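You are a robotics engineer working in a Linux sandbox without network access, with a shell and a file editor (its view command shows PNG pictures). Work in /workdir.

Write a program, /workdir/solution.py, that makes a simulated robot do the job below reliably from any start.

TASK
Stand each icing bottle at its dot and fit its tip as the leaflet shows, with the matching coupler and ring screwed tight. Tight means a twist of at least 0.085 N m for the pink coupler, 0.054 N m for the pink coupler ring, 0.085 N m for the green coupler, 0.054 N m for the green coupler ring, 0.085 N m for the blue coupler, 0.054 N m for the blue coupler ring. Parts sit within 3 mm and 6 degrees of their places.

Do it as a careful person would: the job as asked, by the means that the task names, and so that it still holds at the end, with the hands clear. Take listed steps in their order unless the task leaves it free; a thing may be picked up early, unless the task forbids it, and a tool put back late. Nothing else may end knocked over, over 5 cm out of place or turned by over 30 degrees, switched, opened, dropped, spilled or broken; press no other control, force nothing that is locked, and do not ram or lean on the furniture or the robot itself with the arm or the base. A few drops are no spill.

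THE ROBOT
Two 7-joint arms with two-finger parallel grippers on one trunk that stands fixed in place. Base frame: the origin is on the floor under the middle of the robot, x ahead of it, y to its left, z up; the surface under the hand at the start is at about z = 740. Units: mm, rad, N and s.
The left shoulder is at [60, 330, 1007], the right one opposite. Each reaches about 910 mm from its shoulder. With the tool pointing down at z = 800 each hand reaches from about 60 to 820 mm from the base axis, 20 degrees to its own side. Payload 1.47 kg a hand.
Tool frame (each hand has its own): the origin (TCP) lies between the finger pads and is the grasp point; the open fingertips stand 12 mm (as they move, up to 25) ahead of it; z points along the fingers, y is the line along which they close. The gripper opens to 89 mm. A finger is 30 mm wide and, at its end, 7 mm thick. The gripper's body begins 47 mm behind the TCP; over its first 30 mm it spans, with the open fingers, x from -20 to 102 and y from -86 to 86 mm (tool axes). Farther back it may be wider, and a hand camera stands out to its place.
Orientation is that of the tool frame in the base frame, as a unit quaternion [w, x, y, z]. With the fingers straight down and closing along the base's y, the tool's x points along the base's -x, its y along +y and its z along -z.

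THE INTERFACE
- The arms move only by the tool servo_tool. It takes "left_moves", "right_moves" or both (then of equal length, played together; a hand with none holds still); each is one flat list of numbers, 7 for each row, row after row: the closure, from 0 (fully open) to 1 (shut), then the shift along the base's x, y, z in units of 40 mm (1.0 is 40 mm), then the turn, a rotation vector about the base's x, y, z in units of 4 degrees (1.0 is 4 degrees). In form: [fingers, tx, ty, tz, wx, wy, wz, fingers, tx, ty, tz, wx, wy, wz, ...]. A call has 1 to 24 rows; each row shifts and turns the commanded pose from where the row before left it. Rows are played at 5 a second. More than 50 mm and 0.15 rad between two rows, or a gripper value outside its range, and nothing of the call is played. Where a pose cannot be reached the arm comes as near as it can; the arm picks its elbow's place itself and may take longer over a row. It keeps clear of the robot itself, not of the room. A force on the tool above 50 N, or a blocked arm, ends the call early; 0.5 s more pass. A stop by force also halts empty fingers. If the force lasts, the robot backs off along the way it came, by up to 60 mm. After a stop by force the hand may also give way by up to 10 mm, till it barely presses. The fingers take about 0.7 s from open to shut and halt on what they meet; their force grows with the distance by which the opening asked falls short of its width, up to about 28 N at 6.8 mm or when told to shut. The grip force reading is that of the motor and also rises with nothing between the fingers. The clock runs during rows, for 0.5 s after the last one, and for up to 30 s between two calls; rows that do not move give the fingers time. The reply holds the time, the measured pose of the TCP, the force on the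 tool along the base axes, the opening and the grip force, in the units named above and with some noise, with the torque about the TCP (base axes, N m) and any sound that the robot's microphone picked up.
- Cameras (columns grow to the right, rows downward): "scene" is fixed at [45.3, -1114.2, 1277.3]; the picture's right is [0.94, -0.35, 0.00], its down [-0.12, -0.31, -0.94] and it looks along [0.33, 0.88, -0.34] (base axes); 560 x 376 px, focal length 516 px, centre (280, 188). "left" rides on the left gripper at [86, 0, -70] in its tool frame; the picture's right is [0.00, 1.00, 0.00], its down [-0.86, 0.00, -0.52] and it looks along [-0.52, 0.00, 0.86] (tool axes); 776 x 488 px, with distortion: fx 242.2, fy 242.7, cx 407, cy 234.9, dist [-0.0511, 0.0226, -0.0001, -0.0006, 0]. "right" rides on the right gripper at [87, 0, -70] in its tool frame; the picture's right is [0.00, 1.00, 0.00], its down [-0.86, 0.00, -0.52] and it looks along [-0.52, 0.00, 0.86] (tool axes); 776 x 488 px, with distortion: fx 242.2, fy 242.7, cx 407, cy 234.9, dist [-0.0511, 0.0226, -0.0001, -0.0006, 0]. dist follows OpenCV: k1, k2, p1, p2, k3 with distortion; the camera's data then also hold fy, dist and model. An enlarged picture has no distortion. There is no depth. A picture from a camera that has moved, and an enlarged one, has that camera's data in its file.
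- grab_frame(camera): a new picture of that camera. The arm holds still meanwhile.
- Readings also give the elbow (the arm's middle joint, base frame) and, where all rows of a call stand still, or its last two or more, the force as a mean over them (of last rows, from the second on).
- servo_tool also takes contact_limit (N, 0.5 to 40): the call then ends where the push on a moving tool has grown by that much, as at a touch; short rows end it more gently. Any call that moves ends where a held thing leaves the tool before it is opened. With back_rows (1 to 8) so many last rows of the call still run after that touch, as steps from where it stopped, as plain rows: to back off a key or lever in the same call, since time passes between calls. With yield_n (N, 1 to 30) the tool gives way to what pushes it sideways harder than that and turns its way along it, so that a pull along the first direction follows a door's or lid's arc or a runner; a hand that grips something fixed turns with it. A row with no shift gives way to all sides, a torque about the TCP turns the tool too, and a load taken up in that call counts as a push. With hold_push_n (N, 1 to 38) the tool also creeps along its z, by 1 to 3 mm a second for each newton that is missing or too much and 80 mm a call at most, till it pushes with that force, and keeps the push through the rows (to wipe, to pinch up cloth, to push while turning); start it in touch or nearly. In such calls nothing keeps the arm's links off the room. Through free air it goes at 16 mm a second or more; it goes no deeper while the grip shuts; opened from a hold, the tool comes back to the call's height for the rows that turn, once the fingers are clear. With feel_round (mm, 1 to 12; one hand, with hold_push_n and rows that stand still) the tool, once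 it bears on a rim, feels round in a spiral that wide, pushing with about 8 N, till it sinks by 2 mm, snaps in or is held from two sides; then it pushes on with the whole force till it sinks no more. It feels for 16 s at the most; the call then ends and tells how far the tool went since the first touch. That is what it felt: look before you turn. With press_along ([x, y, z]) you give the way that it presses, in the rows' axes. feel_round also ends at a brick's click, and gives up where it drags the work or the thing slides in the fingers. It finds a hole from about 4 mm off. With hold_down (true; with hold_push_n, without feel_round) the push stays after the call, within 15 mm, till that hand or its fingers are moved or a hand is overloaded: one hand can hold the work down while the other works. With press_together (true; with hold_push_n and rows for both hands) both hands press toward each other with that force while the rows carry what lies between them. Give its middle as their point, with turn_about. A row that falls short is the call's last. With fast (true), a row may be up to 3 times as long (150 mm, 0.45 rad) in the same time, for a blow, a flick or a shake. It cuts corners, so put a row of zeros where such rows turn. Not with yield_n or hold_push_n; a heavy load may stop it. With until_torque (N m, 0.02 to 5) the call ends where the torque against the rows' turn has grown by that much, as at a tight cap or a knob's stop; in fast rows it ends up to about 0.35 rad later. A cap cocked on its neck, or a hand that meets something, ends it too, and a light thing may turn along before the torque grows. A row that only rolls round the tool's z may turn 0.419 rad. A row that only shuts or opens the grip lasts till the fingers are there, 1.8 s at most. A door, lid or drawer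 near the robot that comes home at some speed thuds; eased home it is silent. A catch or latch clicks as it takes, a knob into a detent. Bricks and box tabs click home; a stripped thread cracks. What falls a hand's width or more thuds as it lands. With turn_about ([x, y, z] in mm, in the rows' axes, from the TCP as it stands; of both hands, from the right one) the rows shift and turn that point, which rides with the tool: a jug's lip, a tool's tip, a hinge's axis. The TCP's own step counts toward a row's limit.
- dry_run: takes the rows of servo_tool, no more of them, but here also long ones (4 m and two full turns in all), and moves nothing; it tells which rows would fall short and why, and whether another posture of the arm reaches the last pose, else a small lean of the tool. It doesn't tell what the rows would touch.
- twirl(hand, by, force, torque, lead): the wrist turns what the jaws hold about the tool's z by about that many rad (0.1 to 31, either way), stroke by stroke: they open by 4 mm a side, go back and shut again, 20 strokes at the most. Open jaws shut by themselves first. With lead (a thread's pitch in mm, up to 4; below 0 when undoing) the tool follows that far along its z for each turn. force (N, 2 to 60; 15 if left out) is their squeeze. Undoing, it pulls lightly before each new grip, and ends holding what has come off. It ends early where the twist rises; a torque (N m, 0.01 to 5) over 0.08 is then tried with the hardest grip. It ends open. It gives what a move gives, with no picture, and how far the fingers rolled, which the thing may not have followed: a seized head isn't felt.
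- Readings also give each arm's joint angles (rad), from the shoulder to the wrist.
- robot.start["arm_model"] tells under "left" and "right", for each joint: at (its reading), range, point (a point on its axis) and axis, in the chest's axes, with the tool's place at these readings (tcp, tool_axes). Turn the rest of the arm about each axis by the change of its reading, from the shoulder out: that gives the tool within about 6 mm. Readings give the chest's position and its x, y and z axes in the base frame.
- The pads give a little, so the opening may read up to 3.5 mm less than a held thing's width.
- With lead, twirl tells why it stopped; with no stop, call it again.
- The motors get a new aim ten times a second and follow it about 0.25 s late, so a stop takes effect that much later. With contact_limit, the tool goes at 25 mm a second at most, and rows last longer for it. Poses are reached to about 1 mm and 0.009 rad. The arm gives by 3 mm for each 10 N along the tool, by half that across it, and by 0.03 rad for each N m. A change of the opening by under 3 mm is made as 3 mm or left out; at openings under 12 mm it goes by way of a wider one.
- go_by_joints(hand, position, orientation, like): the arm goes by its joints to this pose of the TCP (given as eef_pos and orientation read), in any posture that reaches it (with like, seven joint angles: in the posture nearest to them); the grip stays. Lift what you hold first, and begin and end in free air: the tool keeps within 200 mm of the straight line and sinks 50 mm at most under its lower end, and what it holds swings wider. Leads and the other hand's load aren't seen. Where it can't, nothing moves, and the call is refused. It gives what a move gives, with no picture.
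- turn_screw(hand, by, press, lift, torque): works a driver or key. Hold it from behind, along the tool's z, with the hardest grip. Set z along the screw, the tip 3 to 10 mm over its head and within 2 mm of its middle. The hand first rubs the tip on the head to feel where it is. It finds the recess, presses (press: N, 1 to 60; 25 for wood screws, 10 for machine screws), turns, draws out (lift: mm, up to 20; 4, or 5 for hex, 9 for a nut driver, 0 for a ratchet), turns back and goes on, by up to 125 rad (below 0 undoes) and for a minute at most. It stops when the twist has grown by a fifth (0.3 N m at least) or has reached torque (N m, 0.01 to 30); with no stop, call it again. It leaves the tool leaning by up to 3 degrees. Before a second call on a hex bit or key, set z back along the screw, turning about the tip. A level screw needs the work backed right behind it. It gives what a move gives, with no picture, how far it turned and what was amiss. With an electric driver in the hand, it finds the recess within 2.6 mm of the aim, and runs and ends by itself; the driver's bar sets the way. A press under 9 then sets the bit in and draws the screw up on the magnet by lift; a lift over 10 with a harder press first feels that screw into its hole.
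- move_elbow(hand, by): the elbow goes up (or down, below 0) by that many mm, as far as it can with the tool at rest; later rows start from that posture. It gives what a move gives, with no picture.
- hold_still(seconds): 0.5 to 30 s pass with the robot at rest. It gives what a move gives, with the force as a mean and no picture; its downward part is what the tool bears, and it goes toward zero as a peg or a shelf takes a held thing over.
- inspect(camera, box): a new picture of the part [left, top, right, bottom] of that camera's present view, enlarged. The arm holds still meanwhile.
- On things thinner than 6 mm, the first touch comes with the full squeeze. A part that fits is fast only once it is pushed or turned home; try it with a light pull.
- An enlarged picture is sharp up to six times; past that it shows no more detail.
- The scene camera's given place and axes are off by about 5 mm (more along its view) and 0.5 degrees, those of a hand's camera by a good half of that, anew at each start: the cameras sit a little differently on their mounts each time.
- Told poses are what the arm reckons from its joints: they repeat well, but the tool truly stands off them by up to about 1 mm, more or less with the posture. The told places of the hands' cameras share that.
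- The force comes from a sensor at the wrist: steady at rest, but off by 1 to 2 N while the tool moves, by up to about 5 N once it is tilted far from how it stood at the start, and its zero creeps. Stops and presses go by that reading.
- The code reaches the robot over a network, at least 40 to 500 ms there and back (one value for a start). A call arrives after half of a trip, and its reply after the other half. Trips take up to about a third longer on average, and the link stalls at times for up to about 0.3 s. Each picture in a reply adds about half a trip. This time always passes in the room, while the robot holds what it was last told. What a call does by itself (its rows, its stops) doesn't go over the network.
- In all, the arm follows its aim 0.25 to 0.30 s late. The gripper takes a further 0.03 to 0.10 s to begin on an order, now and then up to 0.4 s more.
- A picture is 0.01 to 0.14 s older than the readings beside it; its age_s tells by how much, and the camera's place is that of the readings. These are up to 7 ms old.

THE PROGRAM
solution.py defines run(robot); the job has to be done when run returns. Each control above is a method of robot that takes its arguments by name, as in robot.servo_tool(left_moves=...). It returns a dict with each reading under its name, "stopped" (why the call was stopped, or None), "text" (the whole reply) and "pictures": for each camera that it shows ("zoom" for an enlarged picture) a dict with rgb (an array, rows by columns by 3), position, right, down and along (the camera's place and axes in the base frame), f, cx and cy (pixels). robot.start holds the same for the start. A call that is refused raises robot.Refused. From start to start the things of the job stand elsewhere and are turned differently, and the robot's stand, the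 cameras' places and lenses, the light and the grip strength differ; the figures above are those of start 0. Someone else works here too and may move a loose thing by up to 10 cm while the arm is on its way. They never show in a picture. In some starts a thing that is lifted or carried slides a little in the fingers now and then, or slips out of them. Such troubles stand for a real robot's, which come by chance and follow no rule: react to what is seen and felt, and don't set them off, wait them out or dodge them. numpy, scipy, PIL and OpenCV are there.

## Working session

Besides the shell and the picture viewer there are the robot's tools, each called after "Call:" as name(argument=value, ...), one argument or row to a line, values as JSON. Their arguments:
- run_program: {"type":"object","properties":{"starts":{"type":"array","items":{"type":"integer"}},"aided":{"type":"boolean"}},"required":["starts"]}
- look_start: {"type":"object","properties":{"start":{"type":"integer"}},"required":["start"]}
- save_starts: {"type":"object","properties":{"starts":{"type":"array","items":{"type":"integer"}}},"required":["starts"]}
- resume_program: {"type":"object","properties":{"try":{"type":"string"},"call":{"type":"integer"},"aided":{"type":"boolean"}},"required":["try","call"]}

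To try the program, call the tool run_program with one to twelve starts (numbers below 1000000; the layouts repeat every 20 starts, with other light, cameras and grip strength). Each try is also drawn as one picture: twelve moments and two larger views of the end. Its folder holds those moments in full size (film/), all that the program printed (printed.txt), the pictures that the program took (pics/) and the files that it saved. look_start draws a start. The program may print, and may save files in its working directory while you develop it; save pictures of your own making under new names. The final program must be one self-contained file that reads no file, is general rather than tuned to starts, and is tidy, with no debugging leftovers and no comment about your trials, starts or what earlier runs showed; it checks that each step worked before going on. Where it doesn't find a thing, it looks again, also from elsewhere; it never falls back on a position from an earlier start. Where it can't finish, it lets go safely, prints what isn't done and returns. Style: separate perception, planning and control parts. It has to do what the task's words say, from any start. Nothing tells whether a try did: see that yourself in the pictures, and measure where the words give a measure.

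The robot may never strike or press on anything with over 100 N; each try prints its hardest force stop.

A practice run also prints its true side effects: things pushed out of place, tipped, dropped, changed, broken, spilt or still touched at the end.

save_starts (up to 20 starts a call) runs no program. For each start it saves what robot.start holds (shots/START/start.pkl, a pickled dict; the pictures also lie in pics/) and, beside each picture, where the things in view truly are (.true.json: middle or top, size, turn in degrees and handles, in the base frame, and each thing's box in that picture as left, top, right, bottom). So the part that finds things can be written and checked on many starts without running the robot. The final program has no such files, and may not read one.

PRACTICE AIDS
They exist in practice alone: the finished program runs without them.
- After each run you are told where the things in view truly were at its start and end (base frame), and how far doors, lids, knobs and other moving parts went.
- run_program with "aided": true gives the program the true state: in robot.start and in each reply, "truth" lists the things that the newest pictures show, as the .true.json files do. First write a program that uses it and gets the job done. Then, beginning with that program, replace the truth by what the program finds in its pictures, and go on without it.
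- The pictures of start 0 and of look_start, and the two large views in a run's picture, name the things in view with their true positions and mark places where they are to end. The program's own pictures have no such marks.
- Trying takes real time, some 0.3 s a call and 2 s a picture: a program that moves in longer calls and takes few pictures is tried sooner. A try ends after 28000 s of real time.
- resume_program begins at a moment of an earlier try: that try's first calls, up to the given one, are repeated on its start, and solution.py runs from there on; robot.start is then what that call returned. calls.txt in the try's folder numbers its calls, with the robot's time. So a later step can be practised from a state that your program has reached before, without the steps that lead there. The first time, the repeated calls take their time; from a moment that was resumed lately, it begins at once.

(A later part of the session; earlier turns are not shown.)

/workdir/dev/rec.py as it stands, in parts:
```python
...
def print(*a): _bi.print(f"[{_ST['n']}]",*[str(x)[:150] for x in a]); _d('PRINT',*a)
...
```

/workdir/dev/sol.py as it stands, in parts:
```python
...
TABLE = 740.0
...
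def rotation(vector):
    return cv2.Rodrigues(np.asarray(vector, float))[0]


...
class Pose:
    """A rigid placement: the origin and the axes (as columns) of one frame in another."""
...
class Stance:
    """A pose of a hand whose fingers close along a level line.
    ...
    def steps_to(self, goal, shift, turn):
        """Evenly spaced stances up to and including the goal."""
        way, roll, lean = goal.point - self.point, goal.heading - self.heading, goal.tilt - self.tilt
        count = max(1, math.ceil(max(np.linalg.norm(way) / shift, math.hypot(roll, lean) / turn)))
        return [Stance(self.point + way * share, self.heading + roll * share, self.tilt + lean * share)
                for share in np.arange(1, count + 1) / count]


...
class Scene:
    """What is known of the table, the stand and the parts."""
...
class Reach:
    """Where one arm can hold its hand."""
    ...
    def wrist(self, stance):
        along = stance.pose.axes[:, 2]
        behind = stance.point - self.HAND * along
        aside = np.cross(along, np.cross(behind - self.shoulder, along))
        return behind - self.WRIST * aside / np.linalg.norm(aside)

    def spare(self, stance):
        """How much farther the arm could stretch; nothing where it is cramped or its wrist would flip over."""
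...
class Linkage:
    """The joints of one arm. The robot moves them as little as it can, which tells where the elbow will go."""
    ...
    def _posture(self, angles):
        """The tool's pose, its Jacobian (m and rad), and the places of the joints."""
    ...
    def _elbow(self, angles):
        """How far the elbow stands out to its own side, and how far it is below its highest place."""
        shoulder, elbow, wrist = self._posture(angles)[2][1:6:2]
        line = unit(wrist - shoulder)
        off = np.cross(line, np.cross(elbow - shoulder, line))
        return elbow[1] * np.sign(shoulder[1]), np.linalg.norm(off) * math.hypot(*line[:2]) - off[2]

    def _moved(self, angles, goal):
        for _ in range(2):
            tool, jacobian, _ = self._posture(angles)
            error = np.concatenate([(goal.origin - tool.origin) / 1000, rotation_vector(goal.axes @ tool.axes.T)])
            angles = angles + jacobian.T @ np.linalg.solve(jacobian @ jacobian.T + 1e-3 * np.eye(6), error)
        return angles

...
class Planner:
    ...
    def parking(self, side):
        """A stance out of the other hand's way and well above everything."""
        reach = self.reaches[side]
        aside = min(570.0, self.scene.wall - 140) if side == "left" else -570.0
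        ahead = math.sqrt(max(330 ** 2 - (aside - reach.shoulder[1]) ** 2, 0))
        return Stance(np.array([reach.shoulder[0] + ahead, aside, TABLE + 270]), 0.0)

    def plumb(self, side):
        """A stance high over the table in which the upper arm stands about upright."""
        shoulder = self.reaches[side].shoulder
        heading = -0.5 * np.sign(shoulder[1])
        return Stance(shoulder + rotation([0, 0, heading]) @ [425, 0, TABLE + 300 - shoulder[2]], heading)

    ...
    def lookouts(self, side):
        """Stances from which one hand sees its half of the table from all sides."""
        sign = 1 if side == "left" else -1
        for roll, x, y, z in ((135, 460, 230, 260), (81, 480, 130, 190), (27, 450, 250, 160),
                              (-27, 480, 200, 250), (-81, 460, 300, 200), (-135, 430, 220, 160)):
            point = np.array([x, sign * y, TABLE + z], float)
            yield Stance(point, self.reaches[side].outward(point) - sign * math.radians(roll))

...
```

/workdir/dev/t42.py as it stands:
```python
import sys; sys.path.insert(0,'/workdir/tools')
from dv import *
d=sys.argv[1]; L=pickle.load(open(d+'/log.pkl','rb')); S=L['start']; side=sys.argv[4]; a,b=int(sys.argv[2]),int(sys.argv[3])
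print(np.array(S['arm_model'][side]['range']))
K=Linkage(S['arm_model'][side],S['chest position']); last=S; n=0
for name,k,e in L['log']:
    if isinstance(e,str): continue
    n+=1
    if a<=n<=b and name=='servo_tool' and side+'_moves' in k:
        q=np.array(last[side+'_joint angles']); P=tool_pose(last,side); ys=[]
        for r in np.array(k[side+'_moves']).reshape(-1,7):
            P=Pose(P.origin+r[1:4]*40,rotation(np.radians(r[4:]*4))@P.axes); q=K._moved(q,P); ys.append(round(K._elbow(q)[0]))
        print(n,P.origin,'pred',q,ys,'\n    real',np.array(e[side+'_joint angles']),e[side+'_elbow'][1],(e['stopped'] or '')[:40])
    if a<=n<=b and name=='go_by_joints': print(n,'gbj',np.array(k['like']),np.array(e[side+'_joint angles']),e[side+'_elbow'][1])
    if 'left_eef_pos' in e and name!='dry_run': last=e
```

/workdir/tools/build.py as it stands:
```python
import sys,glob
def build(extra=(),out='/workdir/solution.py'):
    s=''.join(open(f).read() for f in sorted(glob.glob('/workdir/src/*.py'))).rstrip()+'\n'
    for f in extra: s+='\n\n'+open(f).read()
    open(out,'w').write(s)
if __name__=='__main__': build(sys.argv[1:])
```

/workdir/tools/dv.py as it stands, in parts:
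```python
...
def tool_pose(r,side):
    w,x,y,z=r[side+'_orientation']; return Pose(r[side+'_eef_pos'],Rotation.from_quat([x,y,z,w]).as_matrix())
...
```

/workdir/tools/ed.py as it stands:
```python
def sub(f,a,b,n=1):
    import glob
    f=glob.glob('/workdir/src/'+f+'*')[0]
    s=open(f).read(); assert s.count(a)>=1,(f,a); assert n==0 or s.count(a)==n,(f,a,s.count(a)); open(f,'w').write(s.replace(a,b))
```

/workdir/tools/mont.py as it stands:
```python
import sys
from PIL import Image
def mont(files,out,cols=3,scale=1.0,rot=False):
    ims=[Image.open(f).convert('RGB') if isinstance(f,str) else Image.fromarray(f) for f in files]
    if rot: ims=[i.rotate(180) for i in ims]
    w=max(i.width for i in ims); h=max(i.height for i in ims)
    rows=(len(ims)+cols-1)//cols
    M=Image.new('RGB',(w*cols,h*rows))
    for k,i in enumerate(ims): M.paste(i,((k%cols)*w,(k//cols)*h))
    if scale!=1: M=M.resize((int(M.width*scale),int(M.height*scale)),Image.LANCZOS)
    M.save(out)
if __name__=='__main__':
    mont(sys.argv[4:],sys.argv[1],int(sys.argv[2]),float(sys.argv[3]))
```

```bash
cd /workdir; cat dev/steep.py; grep -h UNWIND runs/03[6-9]*/detail.txt runs/040*/detail.txt | wc -l; grep -c UNWIND runs/039*/detail.txt runs/040*/detail.txt runs/038*/detail.txt | grep -v ":0"
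cat > dev/t72.py <<'E'
import sys; sys.path.insert(0,'/workdir/tools')
from dv import *
L=pickle.load(open('runs/040_start617/log.pkl','rb')); S=L['start']; K=Linkage(S['arm_model']['left'],S['chest position']); sh=K.points[0]
for dist in (425,450,465,480,500):
    goal=Stance(sh+rotation([0,0,-.5])@[dist,0,1040-sh[2]],-.5); out=[]
    for q in ([-2.29,0.19,2.82,2.02,-0.06,1.3,0.06],[0.23,-0.18,0.25,2.02,0.05,1.31,-0.04]):
        q=np.array(q); P=K._posture(q)[0]
        for s in Stance(P.origin,-.5).steps_to(goal,5,.05): q=K._moved(q,s.pose)
        out.append(q)
    mid=[out[0]+(out[1]-out[0])*t for t in np.linspace(0,1,9)]
    print(dist,out[0],out[1],[round(K._elbow(q)[0]) for q in mid],round(max(np.linalg.norm(K._posture(q)[0].origin-goal.point) for q in mid)),Reach(sh).spare(goal))
E
python dev/t72.py
```

```text
# ---- development: steep stances near the body with the left hand ----
def _steep(s):
    s.survey(0); rng=np.random.default_rng(int(s.arm.robot.start["pictures"]["scene"]["rgb"].sum())); P=s.planner; arm=s.use('left'); n=0; bad=0
    points=s.scene.fixtures
    while n<28:
        spot=np.array([rng.uniform(290,470),rng.uniform(-60,min(380,s.scene.wall-120)),775.])
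        hs=arm.reach.headings(spot); st=Stance(spot,rng.choice(hs),math.radians(rng.choice([45,60,60])))
        end=Stance(spot,st.heading,st.tilt-math.pi/2); first=rng.integers(3); h0=rng.choice(hs)
        if not all(P.effort('left',x,40,points)<math.inf for x in (st,end)): continue
        try:
            arm.opening=40
            s.travel([P.parking('left'),Stance(P.above('left',spot,190),h0),Stance(P.above('left',spot,190),st.heading)][first])
            if not arm.can_follow([st.shifted(UP*100),st,end.shifted(UP*100)]): continue
            n+=1; c=_ST['n']
            s.travel(st.shifted(UP*130)); q=arm.angles; el=np.array(arm._read('elbow')); s.travel(end.shifted(UP*130))
            _d('STEEP',n,_st(st),q,el,'calls',_ST['n']-c)
        except Trouble as t:
            bad+=1; print('steep',n,_st(st),t)
            try: arm.follow([arm.stance.shifted(UP*20)]); arm._command('move_elbow',hand='left',by=150)
            except Trouble: pass
    print('troubles',bad,'of',n)
Job.run=_steep
26
runs/039_start602/detail.txt:1
runs/039_start615/detail.txt:1
runs/039_start617/detail.txt:3
runs/039_start622/detail.txt:2
runs/040_start617/detail.txt:6
runs/040_start622/detail.txt:2
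runs/038_start574/detail.txt:3
runs/038_start602/detail.txt:3
425 [-2.29  0.19  2.82  2.03 -0.06  1.3   0.05] [ 0.23 -0.19  0.25  2.03  0.05  1.3  -0.04] [347, 343, 333, 319, 305, 296, 295, 302, 319] 78 201.56173610206292
450 [-2.29  0.11  2.81  1.94 -0.04  1.3   0.03] [ 0.23 -0.1   0.26  1.94  0.03  1.3  -0.02] [327, 326, 320, 312, 305, 300, 299, 303, 312] 45 181.79982876715468
465 [-2.29  0.05  2.8   1.89 -0.02  1.3   0.01] [ 0.23 -0.05  0.26  1.89  0.01  1.3  -0.01] [316, 315, 312, 309, 305, 303, 302, 304, 309] 23 169.7078135416769
480 [-2.3  -0.    2.79  1.83  0.    1.31 -0.  ] [ 0.23  0.    0.27  1.83 -0.    1.31  0.  ] [304, 304, 305, 305, 305, 305, 305, 305, 305] 1 157.4554954025017
500 [-2.3  -0.07  2.79  1.75  0.03  1.32 -0.02] [ 0.24  0.07  0.27  1.75 -0.02  1.32  0.01] [289, 290, 294, 300, 305, 308, 309, 306, 299] 35 140.88977573758666
```

```bash
cd /workdir; python - <<'E'
import sys; sys.path.insert(0,'/workdir/tools')
from ed import sub
sub('40','[425, 0, TABLE + 300','[480, 0, TABLE + 300')
sub('40','in which the upper arm stands about upright','in which the two swivels of the shoulder are in line')
sub('50','with an upright upper arm this hardly moves the hand','while they are in line, this hardly moves the hand')
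E
python tools/build.py dev/rec.py dev/steep.py; cat dev/drop2.py
```

```text
# ---- development drop hook: parts are let fall somewhere on their usual way ----
Job.ATTEMPTS=10
_tr=Job.travel; _DR={}
_PLAN=dict(bottle=2,coupler=2,tip=2,ring=2)
def _travel(s,goal,part=None):
    if 'rng' not in _DR:
        r=_DR['rng']=np.random.default_rng(int(abs(s.arms['left'].robot.start['left_eef_pos'][0]*1000+s.arms['right'].robot.start['right_eef_pos'][1]*77)))
        _DR['todo']={(st,COLOURS[i]) for st in LEAFLET_STEPS for i in r.permutation(3)[:_PLAN[st]]}
    r=_DR['rng']
    if part is not None and (part.step,part.colour) in _DR['todo']:
        _DR['todo'].remove((part.step,part.colour)); arm=s.arm
        way=s.planner.route(arm.side,arm.stance,goal,arm.width,part,arm.hold)
        if arm.elbow_sway(way)>s.planner.elbow_room(arm.side): return _tr(s,goal,part)
        st=arm.steps(way[:1],36,0.13); n=len(st); st=st+[st[-1]]+[x for a,b in zip(way,way[1:-1]) for x in a.steps_to(b,36,0.13)]
        k=int(r.integers(1,n+1) if r.uniform()<.35 else r.integers(n,max(len(st)-1,n+1))); st=st[:k+4][:24]; k=min(k,len(st)-1)
        rows,aim=arm._rows(st,0.145); a=rows[arm.side+'_moves']
        for i in range(k,len(st)): a[7*i]=1-(part.kind.width+6)/FULL_OPENING
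        arm._command('servo_tool',**rows); arm._adopt_pose(); arm.opening=part.kind.width+6
        arm._play([arm.stance]*3); arm.set_opening(0)
        raise Trouble(f'DEV DROP {k}/{n}')
    return _tr(s,goal,part)
Job.travel=_travel
```

Call:
run_program(
  starts=[602,617,649],
  aided=true,
)

```text
start 602: the program ran to its end; ended at 718 s after 349 calls; force stops 0; side effects: none; picture: runs/041_start602/film.png
truly, at the start (base frame, mm): icing bottle stand middle [658.0, -124.0, 758.0], turned 86.0 degrees; pink icing bottle middle [820.0, 121.0, 787.0], turned -137.0 degrees; gold star tip middle [604.0, -521.0, 757.0], turned 136.0 degrees; green icing bottle middle [783.0, 218.0, 787.0], turned 26.0 degrees; copper leaf tip middle [705.0, -338.0, 757.0], turned -114.0 degrees; blue icing bottle middle [704.0, 97.0, 787.0], turned 33.0 degrees; steel round tip middle [646.0, -465.0, 757.0], turned -16.0 degrees; pink coupler middle [533.0, -40.0, 757.0], turned -149.0 degrees; pink coupler ring middle [516.0, -268.0, 746.0], turned 119.0 degrees; green coupler middle [452.0, 80.0, 757.0], turned 84.0 degrees; green coupler ring middle [583.0, -426.0, 746.0], turned -105.0 degrees; blue coupler middle [618.0, 104.0, 757.0], turned 159.0 degrees; blue coupler ring middle [633.0, -310.0, 746.0], turned 174.0 degrees
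truly, at the end (base frame, mm): icing bottle stand middle [658.0, -124.0, 758.0], turned 86.0 degrees; pink icing bottle middle [820.0, 121.0, 787.0], turned -137.0 degrees; gold star tip middle [604.0, -521.0, 757.0], turned 136.0 degrees; green icing bottle middle [783.0, 218.0, 787.0], turned 26.0 degrees; copper leaf tip middle [705.0, -338.0, 757.0], turned -114.0 degrees; blue icing bottle middle [704.0, 97.0, 787.0], turned 33.0 degrees; steel round tip middle [646.0, -465.0, 757.0], turned -16.0 degrees; pink coupler middle [533.0, -40.0, 757.0], turned -149.0 degrees; pink coupler ring middle [516.0, -268.0, 746.0], turned 119.0 degrees; green coupler middle [452.0, 80.0, 757.0], turned 84.0 degrees; green coupler ring middle [583.0, -426.0, 746.0], turned -105.0 degrees; blue coupler middle [618.0, 104.0, 757.0], turned 159.0 degrees; blue coupler ring middle [633.0, -310.0, 746.0], turned 174.0 degrees
[159] steep 12 [321.1 192.8 775. ] h107 t60 stopped in row 3 (left hand): the arm was blocked (forearm on something outside); the commanded pose is now the measured one
[349] troubles 1 of 28
[349] Not done: pink bottle, green bottle, blue bottle, pink coupler, green coupler, blue coupler, gold tip, copper tip, steel tip, pink ring, green ring, b
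calls 349 time 718

start 617: the program ran to its end; ended at 1293 s after 759 calls; force stops 0; side effects: pressed on wallx+ with the arm or base; picture: runs/041_start617/film.png
truly, at the start (base frame, mm): icing bottle stand middle [497.0, -135.0, 758.0], turned -90.0 degrees; pink icing bottle middle [690.0, 70.0, 787.0], turned -116.0 degrees; gold star tip middle [545.0, -509.0, 757.0], turned -3.0 degrees; green icing bottle middle [543.0, 148.0, 787.0], turned 10.0 degrees; copper leaf tip middle [490.0, -332.0, 757.0], turned 25.0 degrees; blue icing bottle middle [452.0, 80.0, 787.0], turned -90.0 degrees; steel round tip middle [567.0, -400.0, 757.0], turned 113.0 degrees; pink coupler middle [335.0, -68.0, 757.0], turned 95.0 degrees; pink coupler ring middle [383.0, -263.0, 746.0], turned 14.0 degrees; green coupler middle [309.0, 139.0, 757.0], turned 117.0 degrees; green coupler ring middle [417.0, -412.0, 746.0], turned -24.0 degrees; blue coupler middle [300.0, 242.0, 757.0], turned 155.0 degrees; blue coupler ring middle [324.0, -235.0, 746.0], turned -115.0 degrees; icing bottle leaflet middle [721.0, -206.0, 873.0], turned -83.0 degrees
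truly, at the end (base frame, mm): icing bottle stand middle [497.0, -135.0, 758.0], turned -90.0 degrees; pink icing bottle middle [690.0, 70.0, 787.0], turned -116.0 degrees; gold star tip middle [545.0, -509.0, 757.0], turned -3.0 degrees; green icing bottle middle [543.0, 148.0, 787.0], turned 10.0 degrees; copper leaf tip middle [490.0, -332.0, 757.0], turned 25.0 degrees; blue icing bottle middle [452.0, 80.0, 787.0], turned -90.0 degrees; steel round tip middle [567.0, -400.0, 757.0], turned 113.0 degrees; pink coupler middle [335.0, -68.0, 757.0], turned 95.0 degrees; pink coupler ring middle [383.0, -263.0, 746.0], turned 14.0 degrees; green coupler middle [309.0, 139.0, 757.0], turned 117.0 degrees; green coupler ring middle [417.0, -412.0, 746.0], turned -24.0 degrees; blue coupler middle [300.0, 242.0, 757.0], turned 155.0 degrees; blue coupler ring middle [324.0, -235.0, 746.0], turned -115.0 degrees; letter a type middle [382.0, -835.0, 749.0], turned -5.0 degrees; letter o type middle [452.0, -825.0, 749.0], turned -70.0 degrees; icing bottle leaflet middle [721.0, -206.0, 873.0], turned -83.0 degrees
[58] steep 3 [301.7 -24.9 775. ] h64 t60 stopped in row 2 (left hand): the arm was blocked (forearm on something outside); the commanded pose is now the measured one
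[111] steep 4 [398.4  81.2 775. ] h-126 t60 stopped in row 3 (left hand): the arm was blocked (forearm on something outside); the commanded pose is now the measured one
[138] steep 4 [308.4  92.9 775. ] h-179 t60 stopped in row 4 (left hand): the arm was blocked (forearm on something outside); the commanded pose is now the measured one
[164] steep 4 [395.6  38.5 775. ] h94 t60 stopped in row 3 (left hand): the arm was blocked (forearm on something outside); the commanded pose is now the measured one
[249] steep 5 [464.9 224.7 775. ] h120 t60 stopped in row 2 (left hand): the arm was blocked (forearm on something outside); the commanded pose is now the measured one
[442] steep 8 [391.   -2.7 775. ] h30 t60 stopped in row 2 (left hand): the arm was blocked (forearm on something outside); the commanded pose is now the measured one
[595] steep 26 [312.2  29.2 775. ] h-110 t60 stopped in row 2 (left hand): the arm was blocked (forearm on something outside); the commanded pose is now the measured one
[615] steep 26 [364.6  15.4 775. ] h89 t60 stopped in row 4 (left hand): the arm was blocked (forearm on something outside); the commanded pose is now the measured one
[641] steep 26 [331.6 140.  775. ] h70 t60 stopped in row 3 (left hand): the arm was blocked (forearm on something outside); the commanded pose is now the measured one
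[664] steep 26 [423.7 -27.1 775. ] h91 t60 stopped in row 2 (left hand): the arm was blocked (forearm on something outside); the commanded pose is now the measured one
[685] steep 26 [442.9 189.5 775. ] h55 t60 stopped in row 3 (left hand): the arm was blocked (forearm on something outside); the commanded pose is now the measured one
[721] steep 27 [416.8 141.5 775. ] h-133 t60 stopped in row 3 (left hand): the arm was blocked (forearm on something outside); the commanded pose is now the measured one
[759] troubles 12 of 28
[759] Not done: pink bottle, green bottle, blue bottle, pink coupler, green coupler, blue coupler, gold tip, copper tip, steel tip, pink ring, green ring, b
calls 759 time 1293

start 649: the program ran to its end; ended at 1072 s after 456 calls; force stops 0; side effects: pressed on wallx+ with the arm or base; picture: runs/041_start649/film.png
truly, at the start (base frame, mm): icing bottle stand middle [446.0, -134.0, 758.0], turned -120.0 degrees; pink icing bottle middle [571.0, 184.0, 787.0], turned 33.0 degrees; gold star tip middle [573.0, -455.0, 757.0], turned -131.0 degrees; green icing bottle middle [441.0, 251.0, 787.0], turned 130.0 degrees; copper leaf tip middle [534.0, -380.0, 757.0], turned 62.0 degrees; blue icing bottle middle [500.0, 60.0, 787.0], turned 134.0 degrees; steel round tip middle [503.0, -322.0, 757.0], turned -116.0 degrees; pink coupler middle [302.0, -50.0, 757.0], turned -80.0 degrees; pink coupler ring middle [342.0, -379.0, 746.0], turned -46.0 degrees; green coupler middle [430.0, 71.0, 757.0], turned -172.0 degrees; green coupler ring middle [468.0, -466.0, 746.0], turned 16.0 degrees; blue coupler middle [341.0, 173.0, 757.0], turned 113.0 degrees; blue coupler ring middle [379.0, -318.0, 746.0], turned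 -81.0 degrees; icing bottle leaflet middle [787.0, -148.0, 873.0], turned -97.0 degrees
truly, at the end (base frame, mm): icing bottle stand middle [446.0, -134.0, 758.0], turned -120.0 degrees; pink icing bottle middle [571.0, 184.0, 787.0], turned 33.0 degrees; gold star tip middle [573.0, -455.0, 757.0], turned -131.0 degrees; green icing bottle middle [441.0, 251.0, 787.0], turned 130.0 degrees; copper leaf tip middle [534.0, -380.0, 757.0], turned 62.0 degrees; blue icing bottle middle [500.0, 60.0, 787.0], turned 134.0 degrees; steel round tip middle [503.0, -322.0, 757.0], turned -116.0 degrees; pink coupler middle [302.0, -50.0, 757.0], turned -80.0 degrees; pink coupler ring middle [342.0, -379.0, 746.0], turned -46.0 degrees; green coupler middle [430.0, 71.0, 757.0], turned -172.0 degrees; green coupler ring middle [468.0, -466.0, 746.0], turned 16.0 degrees; blue coupler middle [341.0, 173.0, 757.0], turned 113.0 degrees; blue coupler ring middle [379.0, -318.0, 746.0], turned -81.0 degrees; letter a type middle [382.0, -835.0, 749.0], turned -5.0 degrees; letter o type middle [452.0, -825.0, 749.0], turned -70.0 degrees; icing bottle leaflet middle [787.0, -148.0, 873.0], turned -97.0 degrees
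[261] steep 25 [380.  187.6 775. ] h36 t60 stopped in row 1 (left hand): the arm was blocked (forearm on something outside); the commanded pose is now the measured one
[285] steep 26 [406.9 -55.4 775. ] h-123 t60 stopped in row 2 (left hand): the arm was blocked (forearm on something outside); the commanded pose is now the measured one
[308] steep 26 [312.8 141.5 775. ] h68 t60 stopped in row 3 (left hand): the arm was blocked (forearm on something outside); the commanded pose is now the measured one
[351] steep 27 [383.7 165.5 775. ] h-162 t60 stopped in row 3 (left hand): the arm was blocked (forearm on something outside); the commanded pose is now the measured one
[356] steep 27 [355.9 121.4 775. ] h-95 t60 stopped in row 4 (left hand): the arm was blocked; the commanded pose is now the measured one
[391] steep 27 [343.4 155.7 775. ] h58 t60 stopped in row 4 (left hand): the arm was blocked (forearm on something outside); the commanded pose is now the measured one
[414] steep 27 [336.2 126.4 775. ] h54 t60 stopped in row 2 (left hand): the arm was blocked (forearm on something outside); the commanded pose is now the measured one
[456] troubles 7 of 28
[456] Not done: pink bottle, green bottle, blue bottle, pink coupler, green coupler, blue coupler, gold tip, copper tip, steel tip, pink ring, green ring, b
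calls 456 time 1072
```

```bash
cd /workdir; python dev/t42.py runs/041_start617 40 62 left | tail -n +8 | cut -c1-170; echo; python dev/t42.py runs/041_start602 146 160 left | tail -n +8 | cut -c1-170; echo;  python dev/t42.py runs/041_start649 248 262 left | tail -n +8 | cut -c1-170
```

```text
40 [396.37 222.4  975.8 ] pred [-0.04 -0.68  0.42  2.67  0.09  0.82  0.55] [318, 315, 311, 303, 303, 303] 
    real [-0.04 -0.68  0.42  2.67  0.09  0.82  0.55] 302.8 
41 [402.87 105.   940.2 ] pred [-0.38 -0.67  1.19  2.54 -0.08  0.68  1.37] [292, 274, 250, 222, 222, 222] 
    real [-0.39 -0.68  1.2   2.54 -0.07  0.68  1.37] 221.1 
42 gbj [-0.18 -0.45  1.    2.53 -0.45  0.74  1.65] [-0.18 -0.46  1.    2.53 -0.45  0.74  1.64] 267.9
43 [410.31 -11.39 905.  ] pred [-1.08 -0.73  2.07  1.94 -0.41  1.16  2.05] [246, 214, 162, 119, 119, 119] 
    real [-1.05 -0.78  2.03  1.93 -0.35  1.15  2.01] 112.8 
44 [410.5 -11.6 904.7] pred [-1.81 -0.32  2.29  1.98  0.79  1.25  0.91] [128, 144, 160, 177, 193, 207, 218, 226, 230, 231, 229, 224, 218, 218, 218] 
    real [-1.81 -0.32  2.29  1.98  0.79  1.25  0.91] 218.0 
45 [ 481.53   99.96 1040.1 ] pred [-1.77 -0.01  2.26  1.82  0.    1.31 -0.  ] [216, 216, 217, 220, 225, 232, 242, 255, 269, 286, 303, 303, 303] 
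    real [-1.7   0.    2.2   1.83 -0.    1.31  0.  ] 305.1 
47 gbj [-0.    0.    0.    1.83 -0.    1.31  0.  ] [-1.7   0.    2.2   1.83 -0.    1.31  0.  ] 305.1
48 gbj [-2.97  0.    3.48  1.83  0.    1.31  0.  ] [-1.7   0.    2.2   1.83 -0.    1.31  0.  ] 305.1
49 gbj [-2.87  0.    3.37  1.83  0.    1.31  0.  ] [-1.7   0.    2.2   1.83 -0.    1.31  0.  ] 305.1
50 gbj [-2.12  0.    2.63  1.83 -0.    1.31  0.  ] [-1.7   0.    2.2   1.83 -0.    1.31  0.  ] 305.1
51 [ 465.31  139.58 1035.08] pred [-1.71  0.18  2.23  1.96 -0.15  1.29  0.14] [331, 357, 357, 357] 
    real [-1.7   0.19  2.21  1.96 -0.16  1.29  0.15] 358.9 
52 gbj [-2.78  0.11  3.22  1.96  0.01  1.28  0.01] [-2.48  0.11  2.93  1.97 -0.02  1.28  0.04] 326.9
53 [ 450.22  179.67 1030.07] pred [-2.51  0.21  2.91  2.08 -0.05  1.27  0.08] [337, 347, 347, 347] 
    real [-2.38  0.22  2.78  2.08 -0.08  1.27  0.1 ] 355.1 
54 gbj [-2.92  0.21  3.28  2.08  0.03  1.27  0.01] [-2.49  0.21  2.88  2.08 -0.06  1.27  0.08] 348.0
55 [ 435.13  219.75 1025.05] pred [-2.53  0.31  2.86  2.18 -0.09  1.26  0.11] [357, 365, 365, 365] 
    real [-2.44  0.32  2.78  2.18 -0.12  1.26  0.14] 373.0 
56 gbj [-3.1   0.31  3.35  2.18  0.07  1.26 -0.03] [-2.51  0.31  2.84  2.18 -0.1   1.26  0.12] 367.9
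57 gbj [-3.05  0.3   3.31  2.18  0.05  1.26 -0.02] [-2.39  0.33  2.73  2.18 -0.14  1.26  0.15] 377.9
58 [ 420.05  260.   1019.87] pred [-2.44  0.42  2.71  2.26 -0.18  1.27  0.18] [387, 396, 396, 396] 
    real [-2.49  0.31  2.81  2.18 -0.11  1.26  0.12] 369.8 stopped in row 2 (left hand): the arm wa
59 [ 435.4  222.5 1044. ] pred [-2.49  0.32  2.82  2.12 -0.1   1.32  0.12] [370, 370, 370] 
    real [-2.42  0.33  2.76  2.12 -0.12  1.32  0.14] 377.0 
61 gbj [-2.96  0.3   3.23  2.13  0.03  1.32 -0.  ] [-2.63  0.3   2.94  2.12 -0.06  1.32  0.08] 358.0
62 gbj [-2.96  0.3   3.22  2.12  0.03  1.32  0.  ] [-2.5   0.32  2.83  2.13 -0.1   1.32  0.11] 368.9

146 gbj [-1.99  0.06  2.51  1.91 -0.03  1.28  0.21] [-1.84  0.07  2.36  1.92 -0.05  1.28  0.22] 322.1
147 [ 452.67  116.14 1016.57] pred [-1.85  0.14  2.39  2.01 -0.1   1.24  0.44] [332, 342, 342, 342] 
    real [-1.83  0.14  2.37  2.   -0.1   1.25  0.43] 342.0 
148 gbj [-2.37  0.1   2.88  2.   -0.03  1.24  0.37] [-2.21  0.1   2.72  2.   -0.04  1.25  0.39] 329.2
149 [ 438.3   124.76 1004.2 ] pred [-2.22  0.16  2.74  2.1  -0.07  1.2   0.58] [336, 343, 343, 343] 
    real [-2.1   0.18  2.63  2.1  -0.09  1.2   0.6 ] 349.1 
150 gbj [-2.86  0.16  3.34  2.1   0.03  1.19  0.5 ] [-2.4   0.16  2.91  2.1  -0.04  1.19  0.56] 335.8
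151 gbj [-2.61  0.15  3.11  2.1  -0.01  1.19  0.53] [-2.29  0.16  2.81  2.1  -0.06  1.19  0.58] 341.0
152 [423.6  133.34 991.5 ] pred [-2.3   0.21  2.82  2.19 -0.07  1.16  0.76] [346, 351, 351, 351] 
    real [-2.15  0.23  2.69  2.19 -0.11  1.16  0.8 ] 359.9 
153 gbj [-2.8   0.21  3.29  2.19  0.03  1.16  0.68] [-2.36  0.21  2.88  2.19 -0.06  1.16  0.76] 348.0
154 [409.4  141.98 979.3 ] pred [-2.39  0.26  2.9   2.27 -0.07  1.13  0.93] [352, 357, 357, 357] 
    real [-2.31  0.27  2.83  2.27 -0.09  1.13  0.95] 362.0 
155 gbj [-2.84  0.26  3.32  2.27  0.05  1.13  0.83] [-2.43  0.26  2.94  2.27 -0.06  1.13  0.92] 354.0
156 [395.21 150.61 967.1 ] pred [-2.46  0.3   2.96  2.34 -0.06  1.1   1.1 ] [358, 361, 361, 361] 
    real [-2.32  0.31  2.84  2.35 -0.1   1.1   1.14] 371.9 
157 gbj [-2.96  0.31  3.42  2.35  0.09  1.1   0.97] [-2.42  0.3   2.93  2.35 -0.07  1.09  1.11] 364.0
158 gbj [-2.94  0.31  3.41  2.35  0.09  1.1   0.97] [-2.34  0.31  2.85  2.35 -0.1   1.09  1.14] 371.1
159 [380.57 159.49 954.33] pred [-2.37  0.36  2.88  2.42 -0.1   1.07  1.31] [375, 378, 378, 378] 
    real [-2.25  0.34  2.78  2.39 -0.14  1.08  1.26] 383.0 stopped in row 3 (left hand): the arm wa
160 [387.2 155.1 979.3] pred [-2.25  0.36  2.78  2.35 -0.14  1.14  1.27] [387, 387, 387] 
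    real [-2.34  0.34  2.86  2.37 -0.12  1.11  1.24] 376.0 stopped in row 2 (left hand): the arm wa

249 gbj [-0.   -0.    0.    1.82  0.    1.31 -0.  ] [-1.84 -0.01  2.33  1.82  0.01  1.31 -0.01] 303.0
250 gbj [-1.19 -0.39  1.47  1.81  0.4   1.39 -0.31] [-1.19 -0.36  1.49  1.81  0.37  1.38 -0.29] 218.0
251 [379.97 187.58 930.  ] pred [-0.38 -0.49  0.74  2.5   0.37  1.05 -2.15] [228, 234, 237, 238, 239, 240, 241, 243, 245, 247, 250, 253, 256, 259, 259, 259] 
    real [-0.36 -0.49  0.72  2.5   0.36  1.05 -2.14] 261.2 
253 gbj [ 0.13 -0.38  0.27  2.52  0.12  1.   -1.93] [ 0.12 -0.38  0.29  2.52  0.12  1.   -1.93] 322.1
254 [352.79 187.79 926.03] pred [ 0.06 -0.48  0.37  2.59  0.2   1.01 -1.48] [321, 320, 318, 317, 317, 317] 
    real [ 0.07 -0.48  0.36  2.59  0.2   1.01 -1.49] 318.1 
255 [326.49 187.89 921.73] pred [ 0.01 -0.6   0.44  2.66  0.29  1.04 -1.05] [316, 314, 312, 309, 309, 309] 
    real [ 0.02 -0.59  0.44  2.66  0.28  1.04 -1.04] 310.0 
256 [300.09 187.89 917.63] pred [-0.03 -0.73  0.53  2.73  0.39  1.1  -0.61] [308, 305, 302, 299, 299, 299] 
    real [-0.04 -0.73  0.54  2.73  0.39  1.1  -0.61] 296.8 
257 [326.27 187.5  913.13] pred [-0.01 -0.96  0.63  2.95  0.67  0.78 -0.28] [297, 297, 297, 297, 297, 297, 297] 
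    real [-0.02 -0.96  0.63  2.95  0.68  0.78 -0.29] 294.7 
258 gbj [ 0.11 -0.9   0.49  2.97  0.51  0.71 -0.17] [ 0.13 -0.9   0.47  2.97  0.49  0.71 -0.16] 332.1
259 [335.77 188.13 911.59] pred [ 0.12 -0.95  0.6   3.03  0.55  0.58  0.03] [329, 326, 326, 326] 
    real [ 0.12 -0.95  0.61  3.02  0.54  0.58  0.04] 325.0 
260 [344.67 187.93 910.69] pred [ 0.08 -0.98  0.79  3.05  0.58  0.47  0.27] [319, 310, 309, 309] 
    real [ 0.17 -0.92  0.64  3.07  0.32  0.42  0.43] 334.1 
261 [353.67 187.63 908.89] pred [ 0.05 -0.94  0.88  3.07  0.32  0.36  0.7 ] [319, 301, 301, 301] 
    real [ 0.32 -0.86  0.33  3.08 -0.19  0.41  0.76] 373.9 stopped in row 1 (left hand): the arm wa
262 [346.2 192.6 929.2] pred [ 0.35 -0.91  0.29  3.05 -0.17  0.49  0.72] [385, 385, 385] 
    real [ 0.35 -0.91  0.29  3.05 -0.17  0.5   0.72] 385.1 
```

```bash
cd /workdir; cat > dev/t73.py <<'E'
import sys; sys.path.insert(0,'/workdir/tools')
from dv import *
out=[]
for f in sum([sorted(glob.glob(g+'/log.pkl')) for g in sys.argv[1:]],[]):
    L=pickle.load(open(f,'rb')); S=L['start']; n=0
    Ks={s:Linkage(S['arm_model'][s],S['chest position']) for s in ('left','right')}; last=S
    for name,k,e in L['log']:
        if isinstance(e,str): continue
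        n+=1
        if name=='servo_tool':
            side='left' if 'left_moves' in k else 'right'; K=Ks[side]; real=np.array(e[side+'_joint angles'])
            rows=np.array(k[side+'_moves']).reshape(-1,7)
            if real[3]>2.55:
                q=np.array(last[side+'_joint angles']); P=tool_pose(last,side)
                for r in rows:
                    P=Pose(P.origin+r[1:4]*40,rotation(np.radians(r[4:]*4))@P.axes); q=K._moved(q,P)
                T=tool_pose(e,side)
                class St: pose=T; point=T.origin
                ln=np.linalg.norm(Reach(K.points[0]).wrist(St)-K.points[0])
                out.append((real[3],ln,K._elbow(real)[0]-K._elbow(q)[0],'040' in f or '039' in f or '03' in f and f[5:8]<'036'))
        if 'left_eef_pos' in e and name!='dry_run': last=e
A=np.array(out,float)
for lo in np.arange(2.55,3.15,.05):
    B=A[(A[:,0]>=lo)&(A[:,0]<lo+.05)]
    if len(B): print(f'{lo:.2f}',len(B),'in jobs',int(B[:,3].sum()),'len',np.percentile(B[:,1],[0,50,100]).round(),'err',np.percentile(B[:,2],[0,50,95,100]).round())
E
python dev/t73.py 'runs/03[2-9]_*' 'runs/04*'; for s in 602 617 649; do grep -h UNWIND runs/041_start$s/detail.txt | cut -c1-130 | head -5; done
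```

```text
2.55 160 in jobs 128 len [260. 304. 312.] err [-5.  0.  2. 11.]
2.60 192 in jobs 162 len [249. 290. 298.] err [-13.   0.   2.  42.]
2.65 109 in jobs 86 len [259. 278. 283.] err [-72.  -0.   2. 366.]
2.70 88 in jobs 63 len [230. 259. 269.] err [-5. -0.  2. 22.]
2.75 108 in jobs 95 len [215. 246. 255.] err [-36.   0.   2.   5.]
2.80 81 in jobs 70 len [202. 228. 240.] err [-77.  -0.   1.   4.]
2.85 63 in jobs 55 len [200. 212. 225.] err [-8.  0.  2. 16.]
2.90 63 in jobs 45 len [165. 204. 211.] err [-7.  0.  3.  6.]
2.95 67 in jobs 63 len [166. 185. 196.] err [-29.   0.   1.   2.]
3.00 18 in jobs 17 len [166. 175. 181.] err [-1.  0.  0.  0.]
3.05 5 in jobs 2 len [156. 156. 166.] err [-2.  1. 63. 73.]
3.10 7 in jobs 7 len [148. 149. 149.] err [-0.  0.  0.  0.]
[73 156s] UNWIND left [-1.8 -0.   2.3  1.8  0.   1.3  0. ] -> [-1.8 -0.   2.3  1.8  0.   1.3  0. ]
[81 167s] UNWIND left [-1.8 -0.   2.3  1.8  0.   1.3 -0. ] -> [-1.8  0.   2.3  1.8  0.   1.3 -0. ]
[112 233s] UNWIND left [-1.7 -0.   2.2  1.8 -0.   1.3  0. ] -> [-1.7 -0.   2.2  1.8 -0.   1.3  0. ]
[142 305s] UNWIND left [-1.7 -0.   2.2  1.8  0.   1.3 -0. ] -> [-1.7 -0.   2.2  1.8  0.   1.3 -0. ]
[175 349s] UNWIND left [-2.2  0.   2.7  1.8 -0.   1.3  0. ] -> [-2.2  0.   2.7  1.8 -0.   1.3  0. ]
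[47 104s] UNWIND left [-1.7  0.   2.2  1.8 -0.   1.3  0. ] -> [-1.7  0.   2.2  1.8 -0.   1.3  0. ]
[69 136s] UNWIND left [-2.4 -0.   2.9  1.8  0.   1.3  0. ] -> [-2.4 -0.   2.9  1.8  0.   1.3  0. ]
[74 147s] UNWIND left [-1.9  0.   2.4  1.8 -0.   1.3  0. ] -> [-1.9  0.   2.4  1.8 -0.   1.3  0. ]
[96 180s] UNWIND left [-2.   0.   2.5  1.8  0.   1.3 -0. ] -> [-2.   0.   2.5  1.8  0.   1.3 -0. ]
[100 191s] UNWIND left [-1.9 -0.   2.4  1.8 -0.   1.3 -0. ] -> [-1.9 -0.   2.4  1.8  0.   1.3  0. ]
[172 505s] UNWIND left [-1.8  0.   2.3  1.8 -0.   1.3  0. ] -> [-1.8  0.   2.3  1.8 -0.   1.3  0. ]
[183 529s] UNWIND left [-2.   0.   2.5  1.8  0.   1.3  0. ] -> [-2.   0.   2.5  1.8  0.   1.3  0. ]
[226 609s] UNWIND left [-2.2 -0.   2.7  1.8  0.   1.3 -0. ] -> [-2.2 -0.   2.7  1.8  0.   1.3 -0. ]
[249 655s] UNWIND left [-1.8 -0.   2.3  1.8  0.   1.3 -0. ] -> [-1.8 -0.   2.3  1.8  0.   1.3 -0. ]
[274 716s] UNWIND left [-1.9  0.   2.4  1.8 -0.   1.3  0. ] -> [-1.9  0.   2.4  1.8 -0.   1.3  0. ]
```

```bash
cd /workdir; python - <<'E'
import sys; sys.path.insert(0,'/workdir/tools')
from ed import sub
sub('40','[480, 0, TABLE + 300','[425, 0, TABLE + 300')
sub('40','in which the two swivels of the shoulder are in line','in which the upper arm stands about upright')
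sub('50','while they are in line, this hardly moves the hand','with an upright upper arm this hardly moves the hand')
sub('40','LENGTH, ROLL = 649.0, 2.6','FOLDED, LENGTH, ROLL = 170.0, 649.0, 2.6')
sub('40','not 140 < length < self.LENGTH','not self.FOLDED < length < self.LENGTH')
E
cat > dev/t74.py <<'E'
import sys; sys.path.insert(0,'/workdir/tools')
from dv import *
L=pickle.load(open('runs/040_start617/log.pkl','rb')); S=L['start']
Rs={s:Reach(Linkage(S['arm_model'][s],S['chest position']).points[0]) for s in('left','right')}
sc=Scene(); P=Planner(sc,Rs)
for wall in (470,480,530,580,680,780):
    sc.wall=wall
    print(wall,[(round(np.linalg.norm(Rs[s].wrist(st)-Rs[s].shoulder))) for s in Rs for st in [P.parking(s),P.plumb(s),*P.lookouts(s)]])
E
python dev/t74.py; python tools/build.py dev/rec.py dev/steep.py
```

```text
470 [356, 447, 413, 425, 351, 430, 372, 340, 356, 447, 413, 425, 351, 430, 372, 340]
480 [356, 447, 413, 425, 351, 430, 372, 340, 356, 447, 413, 425, 351, 430, 372, 340]
530 [356, 447, 413, 425, 351, 430, 372, 340, 356, 447, 413, 425, 351, 430, 372, 340]
580 [356, 447, 413, 425, 351, 430, 372, 340, 356, 447, 413, 425, 351, 430, 372, 340]
680 [356, 447, 413, 425, 351, 430, 372, 340, 356, 447, 413, 425, 351, 430, 372, 340]
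780 [356, 447, 413, 425, 351, 430, 372, 340, 356, 447, 413, 425, 351, 430, 372, 340]
```

Call:
run_program(
  starts=[602,617,649],
  aided=true,
)

```text
start 602: the program ran to its end; ended at 536 s after 225 calls; force stops 0; side effects: none; picture: runs/042_start602/film.png
truly, at the start (base frame, mm): icing bottle stand middle [658.0, -124.0, 758.0], turned 86.0 degrees; pink icing bottle middle [820.0, 121.0, 787.0], turned -137.0 degrees; gold star tip middle [604.0, -521.0, 757.0], turned 136.0 degrees; green icing bottle middle [783.0, 218.0, 787.0], turned 26.0 degrees; copper leaf tip middle [705.0, -338.0, 757.0], turned -114.0 degrees; blue icing bottle middle [704.0, 97.0, 787.0], turned 33.0 degrees; steel round tip middle [646.0, -465.0, 757.0], turned -16.0 degrees; pink coupler middle [533.0, -40.0, 757.0], turned -149.0 degrees; pink coupler ring middle [516.0, -268.0, 746.0], turned 119.0 degrees; green coupler middle [452.0, 80.0, 757.0], turned 84.0 degrees; green coupler ring middle [583.0, -426.0, 746.0], turned -105.0 degrees; blue coupler middle [618.0, 104.0, 757.0], turned 159.0 degrees; blue coupler ring middle [633.0, -310.0, 746.0], turned 174.0 degrees
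truly, at the end (base frame, mm): icing bottle stand middle [658.0, -124.0, 758.0], turned 86.0 degrees; pink icing bottle middle [820.0, 121.0, 787.0], turned -137.0 degrees; gold star tip middle [604.0, -521.0, 757.0], turned 136.0 degrees; green icing bottle middle [783.0, 218.0, 787.0], turned 26.0 degrees; copper leaf tip middle [705.0, -338.0, 757.0], turned -114.0 degrees; blue icing bottle middle [704.0, 97.0, 787.0], turned 33.0 degrees; steel round tip middle [646.0, -465.0, 757.0], turned -16.0 degrees; pink coupler middle [533.0, -40.0, 757.0], turned -149.0 degrees; pink coupler ring middle [516.0, -268.0, 746.0], turned 119.0 degrees; green coupler middle [452.0, 80.0, 757.0], turned 84.0 degrees; green coupler ring middle [583.0, -426.0, 746.0], turned -105.0 degrees; blue coupler middle [618.0, 104.0, 757.0], turned 159.0 degrees; blue coupler ring middle [633.0, -310.0, 746.0], turned 174.0 degrees; icing bottle leaflet middle [859.0, -221.0, 873.0], turned -89.0 degrees
[225] troubles 0 of 28
[225] Not done: pink bottle, green bottle, blue bottle, pink coupler, green coupler, blue coupler, gold tip, copper tip, steel tip, pink ring, green ring, b
calls 225 time 536

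start 617: the program ran to its end; ended at 536 s after 244 calls; force stops 0; side effects: pressed on wallx+ with the arm or base; picture: runs/042_start617/film.png
truly, at the start (base frame, mm): icing bottle stand middle [497.0, -135.0, 758.0], turned -90.0 degrees; pink icing bottle middle [690.0, 70.0, 787.0], turned -116.0 degrees; gold star tip middle [545.0, -509.0, 757.0], turned -3.0 degrees; green icing bottle middle [543.0, 148.0, 787.0], turned 10.0 degrees; copper leaf tip middle [490.0, -332.0, 757.0], turned 25.0 degrees; blue icing bottle middle [452.0, 80.0, 787.0], turned -90.0 degrees; steel round tip middle [567.0, -400.0, 757.0], turned 113.0 degrees; pink coupler middle [335.0, -68.0, 757.0], turned 95.0 degrees; pink coupler ring middle [383.0, -263.0, 746.0], turned 14.0 degrees; green coupler middle [309.0, 139.0, 757.0], turned 117.0 degrees; green coupler ring middle [417.0, -412.0, 746.0], turned -24.0 degrees; blue coupler middle [300.0, 242.0, 757.0], turned 155.0 degrees; blue coupler ring middle [324.0, -235.0, 746.0], turned -115.0 degrees; icing bottle leaflet middle [721.0, -206.0, 873.0], turned -83.0 degrees
truly, at the end (base frame, mm): icing bottle stand middle [497.0, -135.0, 758.0], turned -90.0 degrees; pink icing bottle middle [690.0, 70.0, 787.0], turned -116.0 degrees; gold star tip middle [545.0, -509.0, 757.0], turned -3.0 degrees; green icing bottle middle [543.0, 148.0, 787.0], turned 10.0 degrees; copper leaf tip middle [490.0, -332.0, 757.0], turned 25.0 degrees; blue icing bottle middle [452.0, 80.0, 787.0], turned -90.0 degrees; steel round tip middle [567.0, -400.0, 757.0], turned 113.0 degrees; pink coupler middle [335.0, -68.0, 757.0], turned 95.0 degrees; pink coupler ring middle [383.0, -263.0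, 746.0], turned 14.0 degrees; green coupler middle [309.0, 139.0, 757.0], turned 117.0 degrees; green coupler ring middle [417.0, -412.0, 746.0], turned -24.0 degrees; blue coupler middle [300.0, 242.0, 757.0], turned 155.0 degrees; blue coupler ring middle [324.0, -235.0, 746.0], turned -115.0 degrees; letter a type middle [382.0, -835.0, 749.0], turned -5.0 degrees; letter o type middle [452.0, -825.0, 749.0], turned -70.0 degrees
[129] steep 15 [393.4  66.7 775. ] h82 t60 stopped in row 4 (left hand): the arm was blocked (forearm on something outside); the commanded pose is now the measured one
[134] steep 15 [323.6 108.8 775. ] h-145 t60 stopped in row 3 (left hand): the arm was blocked; the commanded pose is now the measured one
[139] steep 15 [332.1  42.9 775. ] h-167 t60 stopped in row 2 (left hand): the arm was blocked (forearm on something outside); the commanded pose is now the measured one
[244] troubles 3 of 28
[244] Not done: pink bottle, green bottle, blue bottle, pink coupler, green coupler, blue coupler, gold tip, copper tip, steel tip, pink ring, green ring, b
calls 244 time 536

start 649: the program ran to its end; ended at 629 s after 221 calls; force stops 0; side effects: none; picture: runs/042_start649/film.png
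truly, at the start (base frame, mm): icing bottle stand middle [446.0, -134.0, 758.0], turned -120.0 degrees; pink icing bottle middle [571.0, 184.0, 787.0], turned 33.0 degrees; gold star tip middle [573.0, -455.0, 757.0], turned -131.0 degrees; green icing bottle middle [441.0, 251.0, 787.0], turned 130.0 degrees; copper leaf tip middle [534.0, -380.0, 757.0], turned 62.0 degrees; blue icing bottle middle [500.0, 60.0, 787.0], turned 134.0 degrees; steel round tip middle [503.0, -322.0, 757.0], turned -116.0 degrees; pink coupler middle [302.0, -50.0, 757.0], turned -80.0 degrees; pink coupler ring middle [342.0, -379.0, 746.0], turned -46.0 degrees; green coupler middle [430.0, 71.0, 757.0], turned -172.0 degrees; green coupler ring middle [468.0, -466.0, 746.0], turned 16.0 degrees; blue coupler middle [341.0, 173.0, 757.0], turned 113.0 degrees; blue coupler ring middle [379.0, -318.0, 746.0], turned -81.0 degrees; icing bottle leaflet middle [787.0, -148.0, 873.0], turned -97.0 degrees
truly, at the end (base frame, mm): icing bottle stand middle [446.0, -134.0, 758.0], turned -120.0 degrees; pink icing bottle middle [571.0, 184.0, 787.0], turned 33.0 degrees; gold star tip middle [573.0, -455.0, 757.0], turned -131.0 degrees; green icing bottle middle [441.0, 251.0, 787.0], turned 130.0 degrees; copper leaf tip middle [534.0, -380.0, 757.0], turned 62.0 degrees; blue icing bottle middle [500.0, 60.0, 787.0], turned 134.0 degrees; steel round tip middle [503.0, -322.0, 757.0], turned -116.0 degrees; pink coupler middle [302.0, -50.0, 757.0], turned -80.0 degrees; pink coupler ring middle [342.0, -379.0, 746.0], turned -46.0 degrees; green coupler middle [430.0, 71.0, 757.0], turned -172.0 degrees; green coupler ring middle [468.0, -466.0, 746.0], turned 16.0 degrees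; blue coupler middle [341.0, 173.0, 757.0], turned 113.0 degrees; blue coupler ring middle [379.0, -318.0, 746.0], turned -81.0 degrees; letter a type middle [382.0, -835.0, 749.0], turned -5.0 degrees; letter o type middle [452.0, -825.0, 749.0], turned -70.0 degrees
[221] troubles 0 of 28
[221] Not done: pink bottle, green bottle, blue bottle, pink coupler, green coupler, blue coupler, gold tip, copper tip, steel tip, pink ring, green ring, b
calls 221 time 629
```

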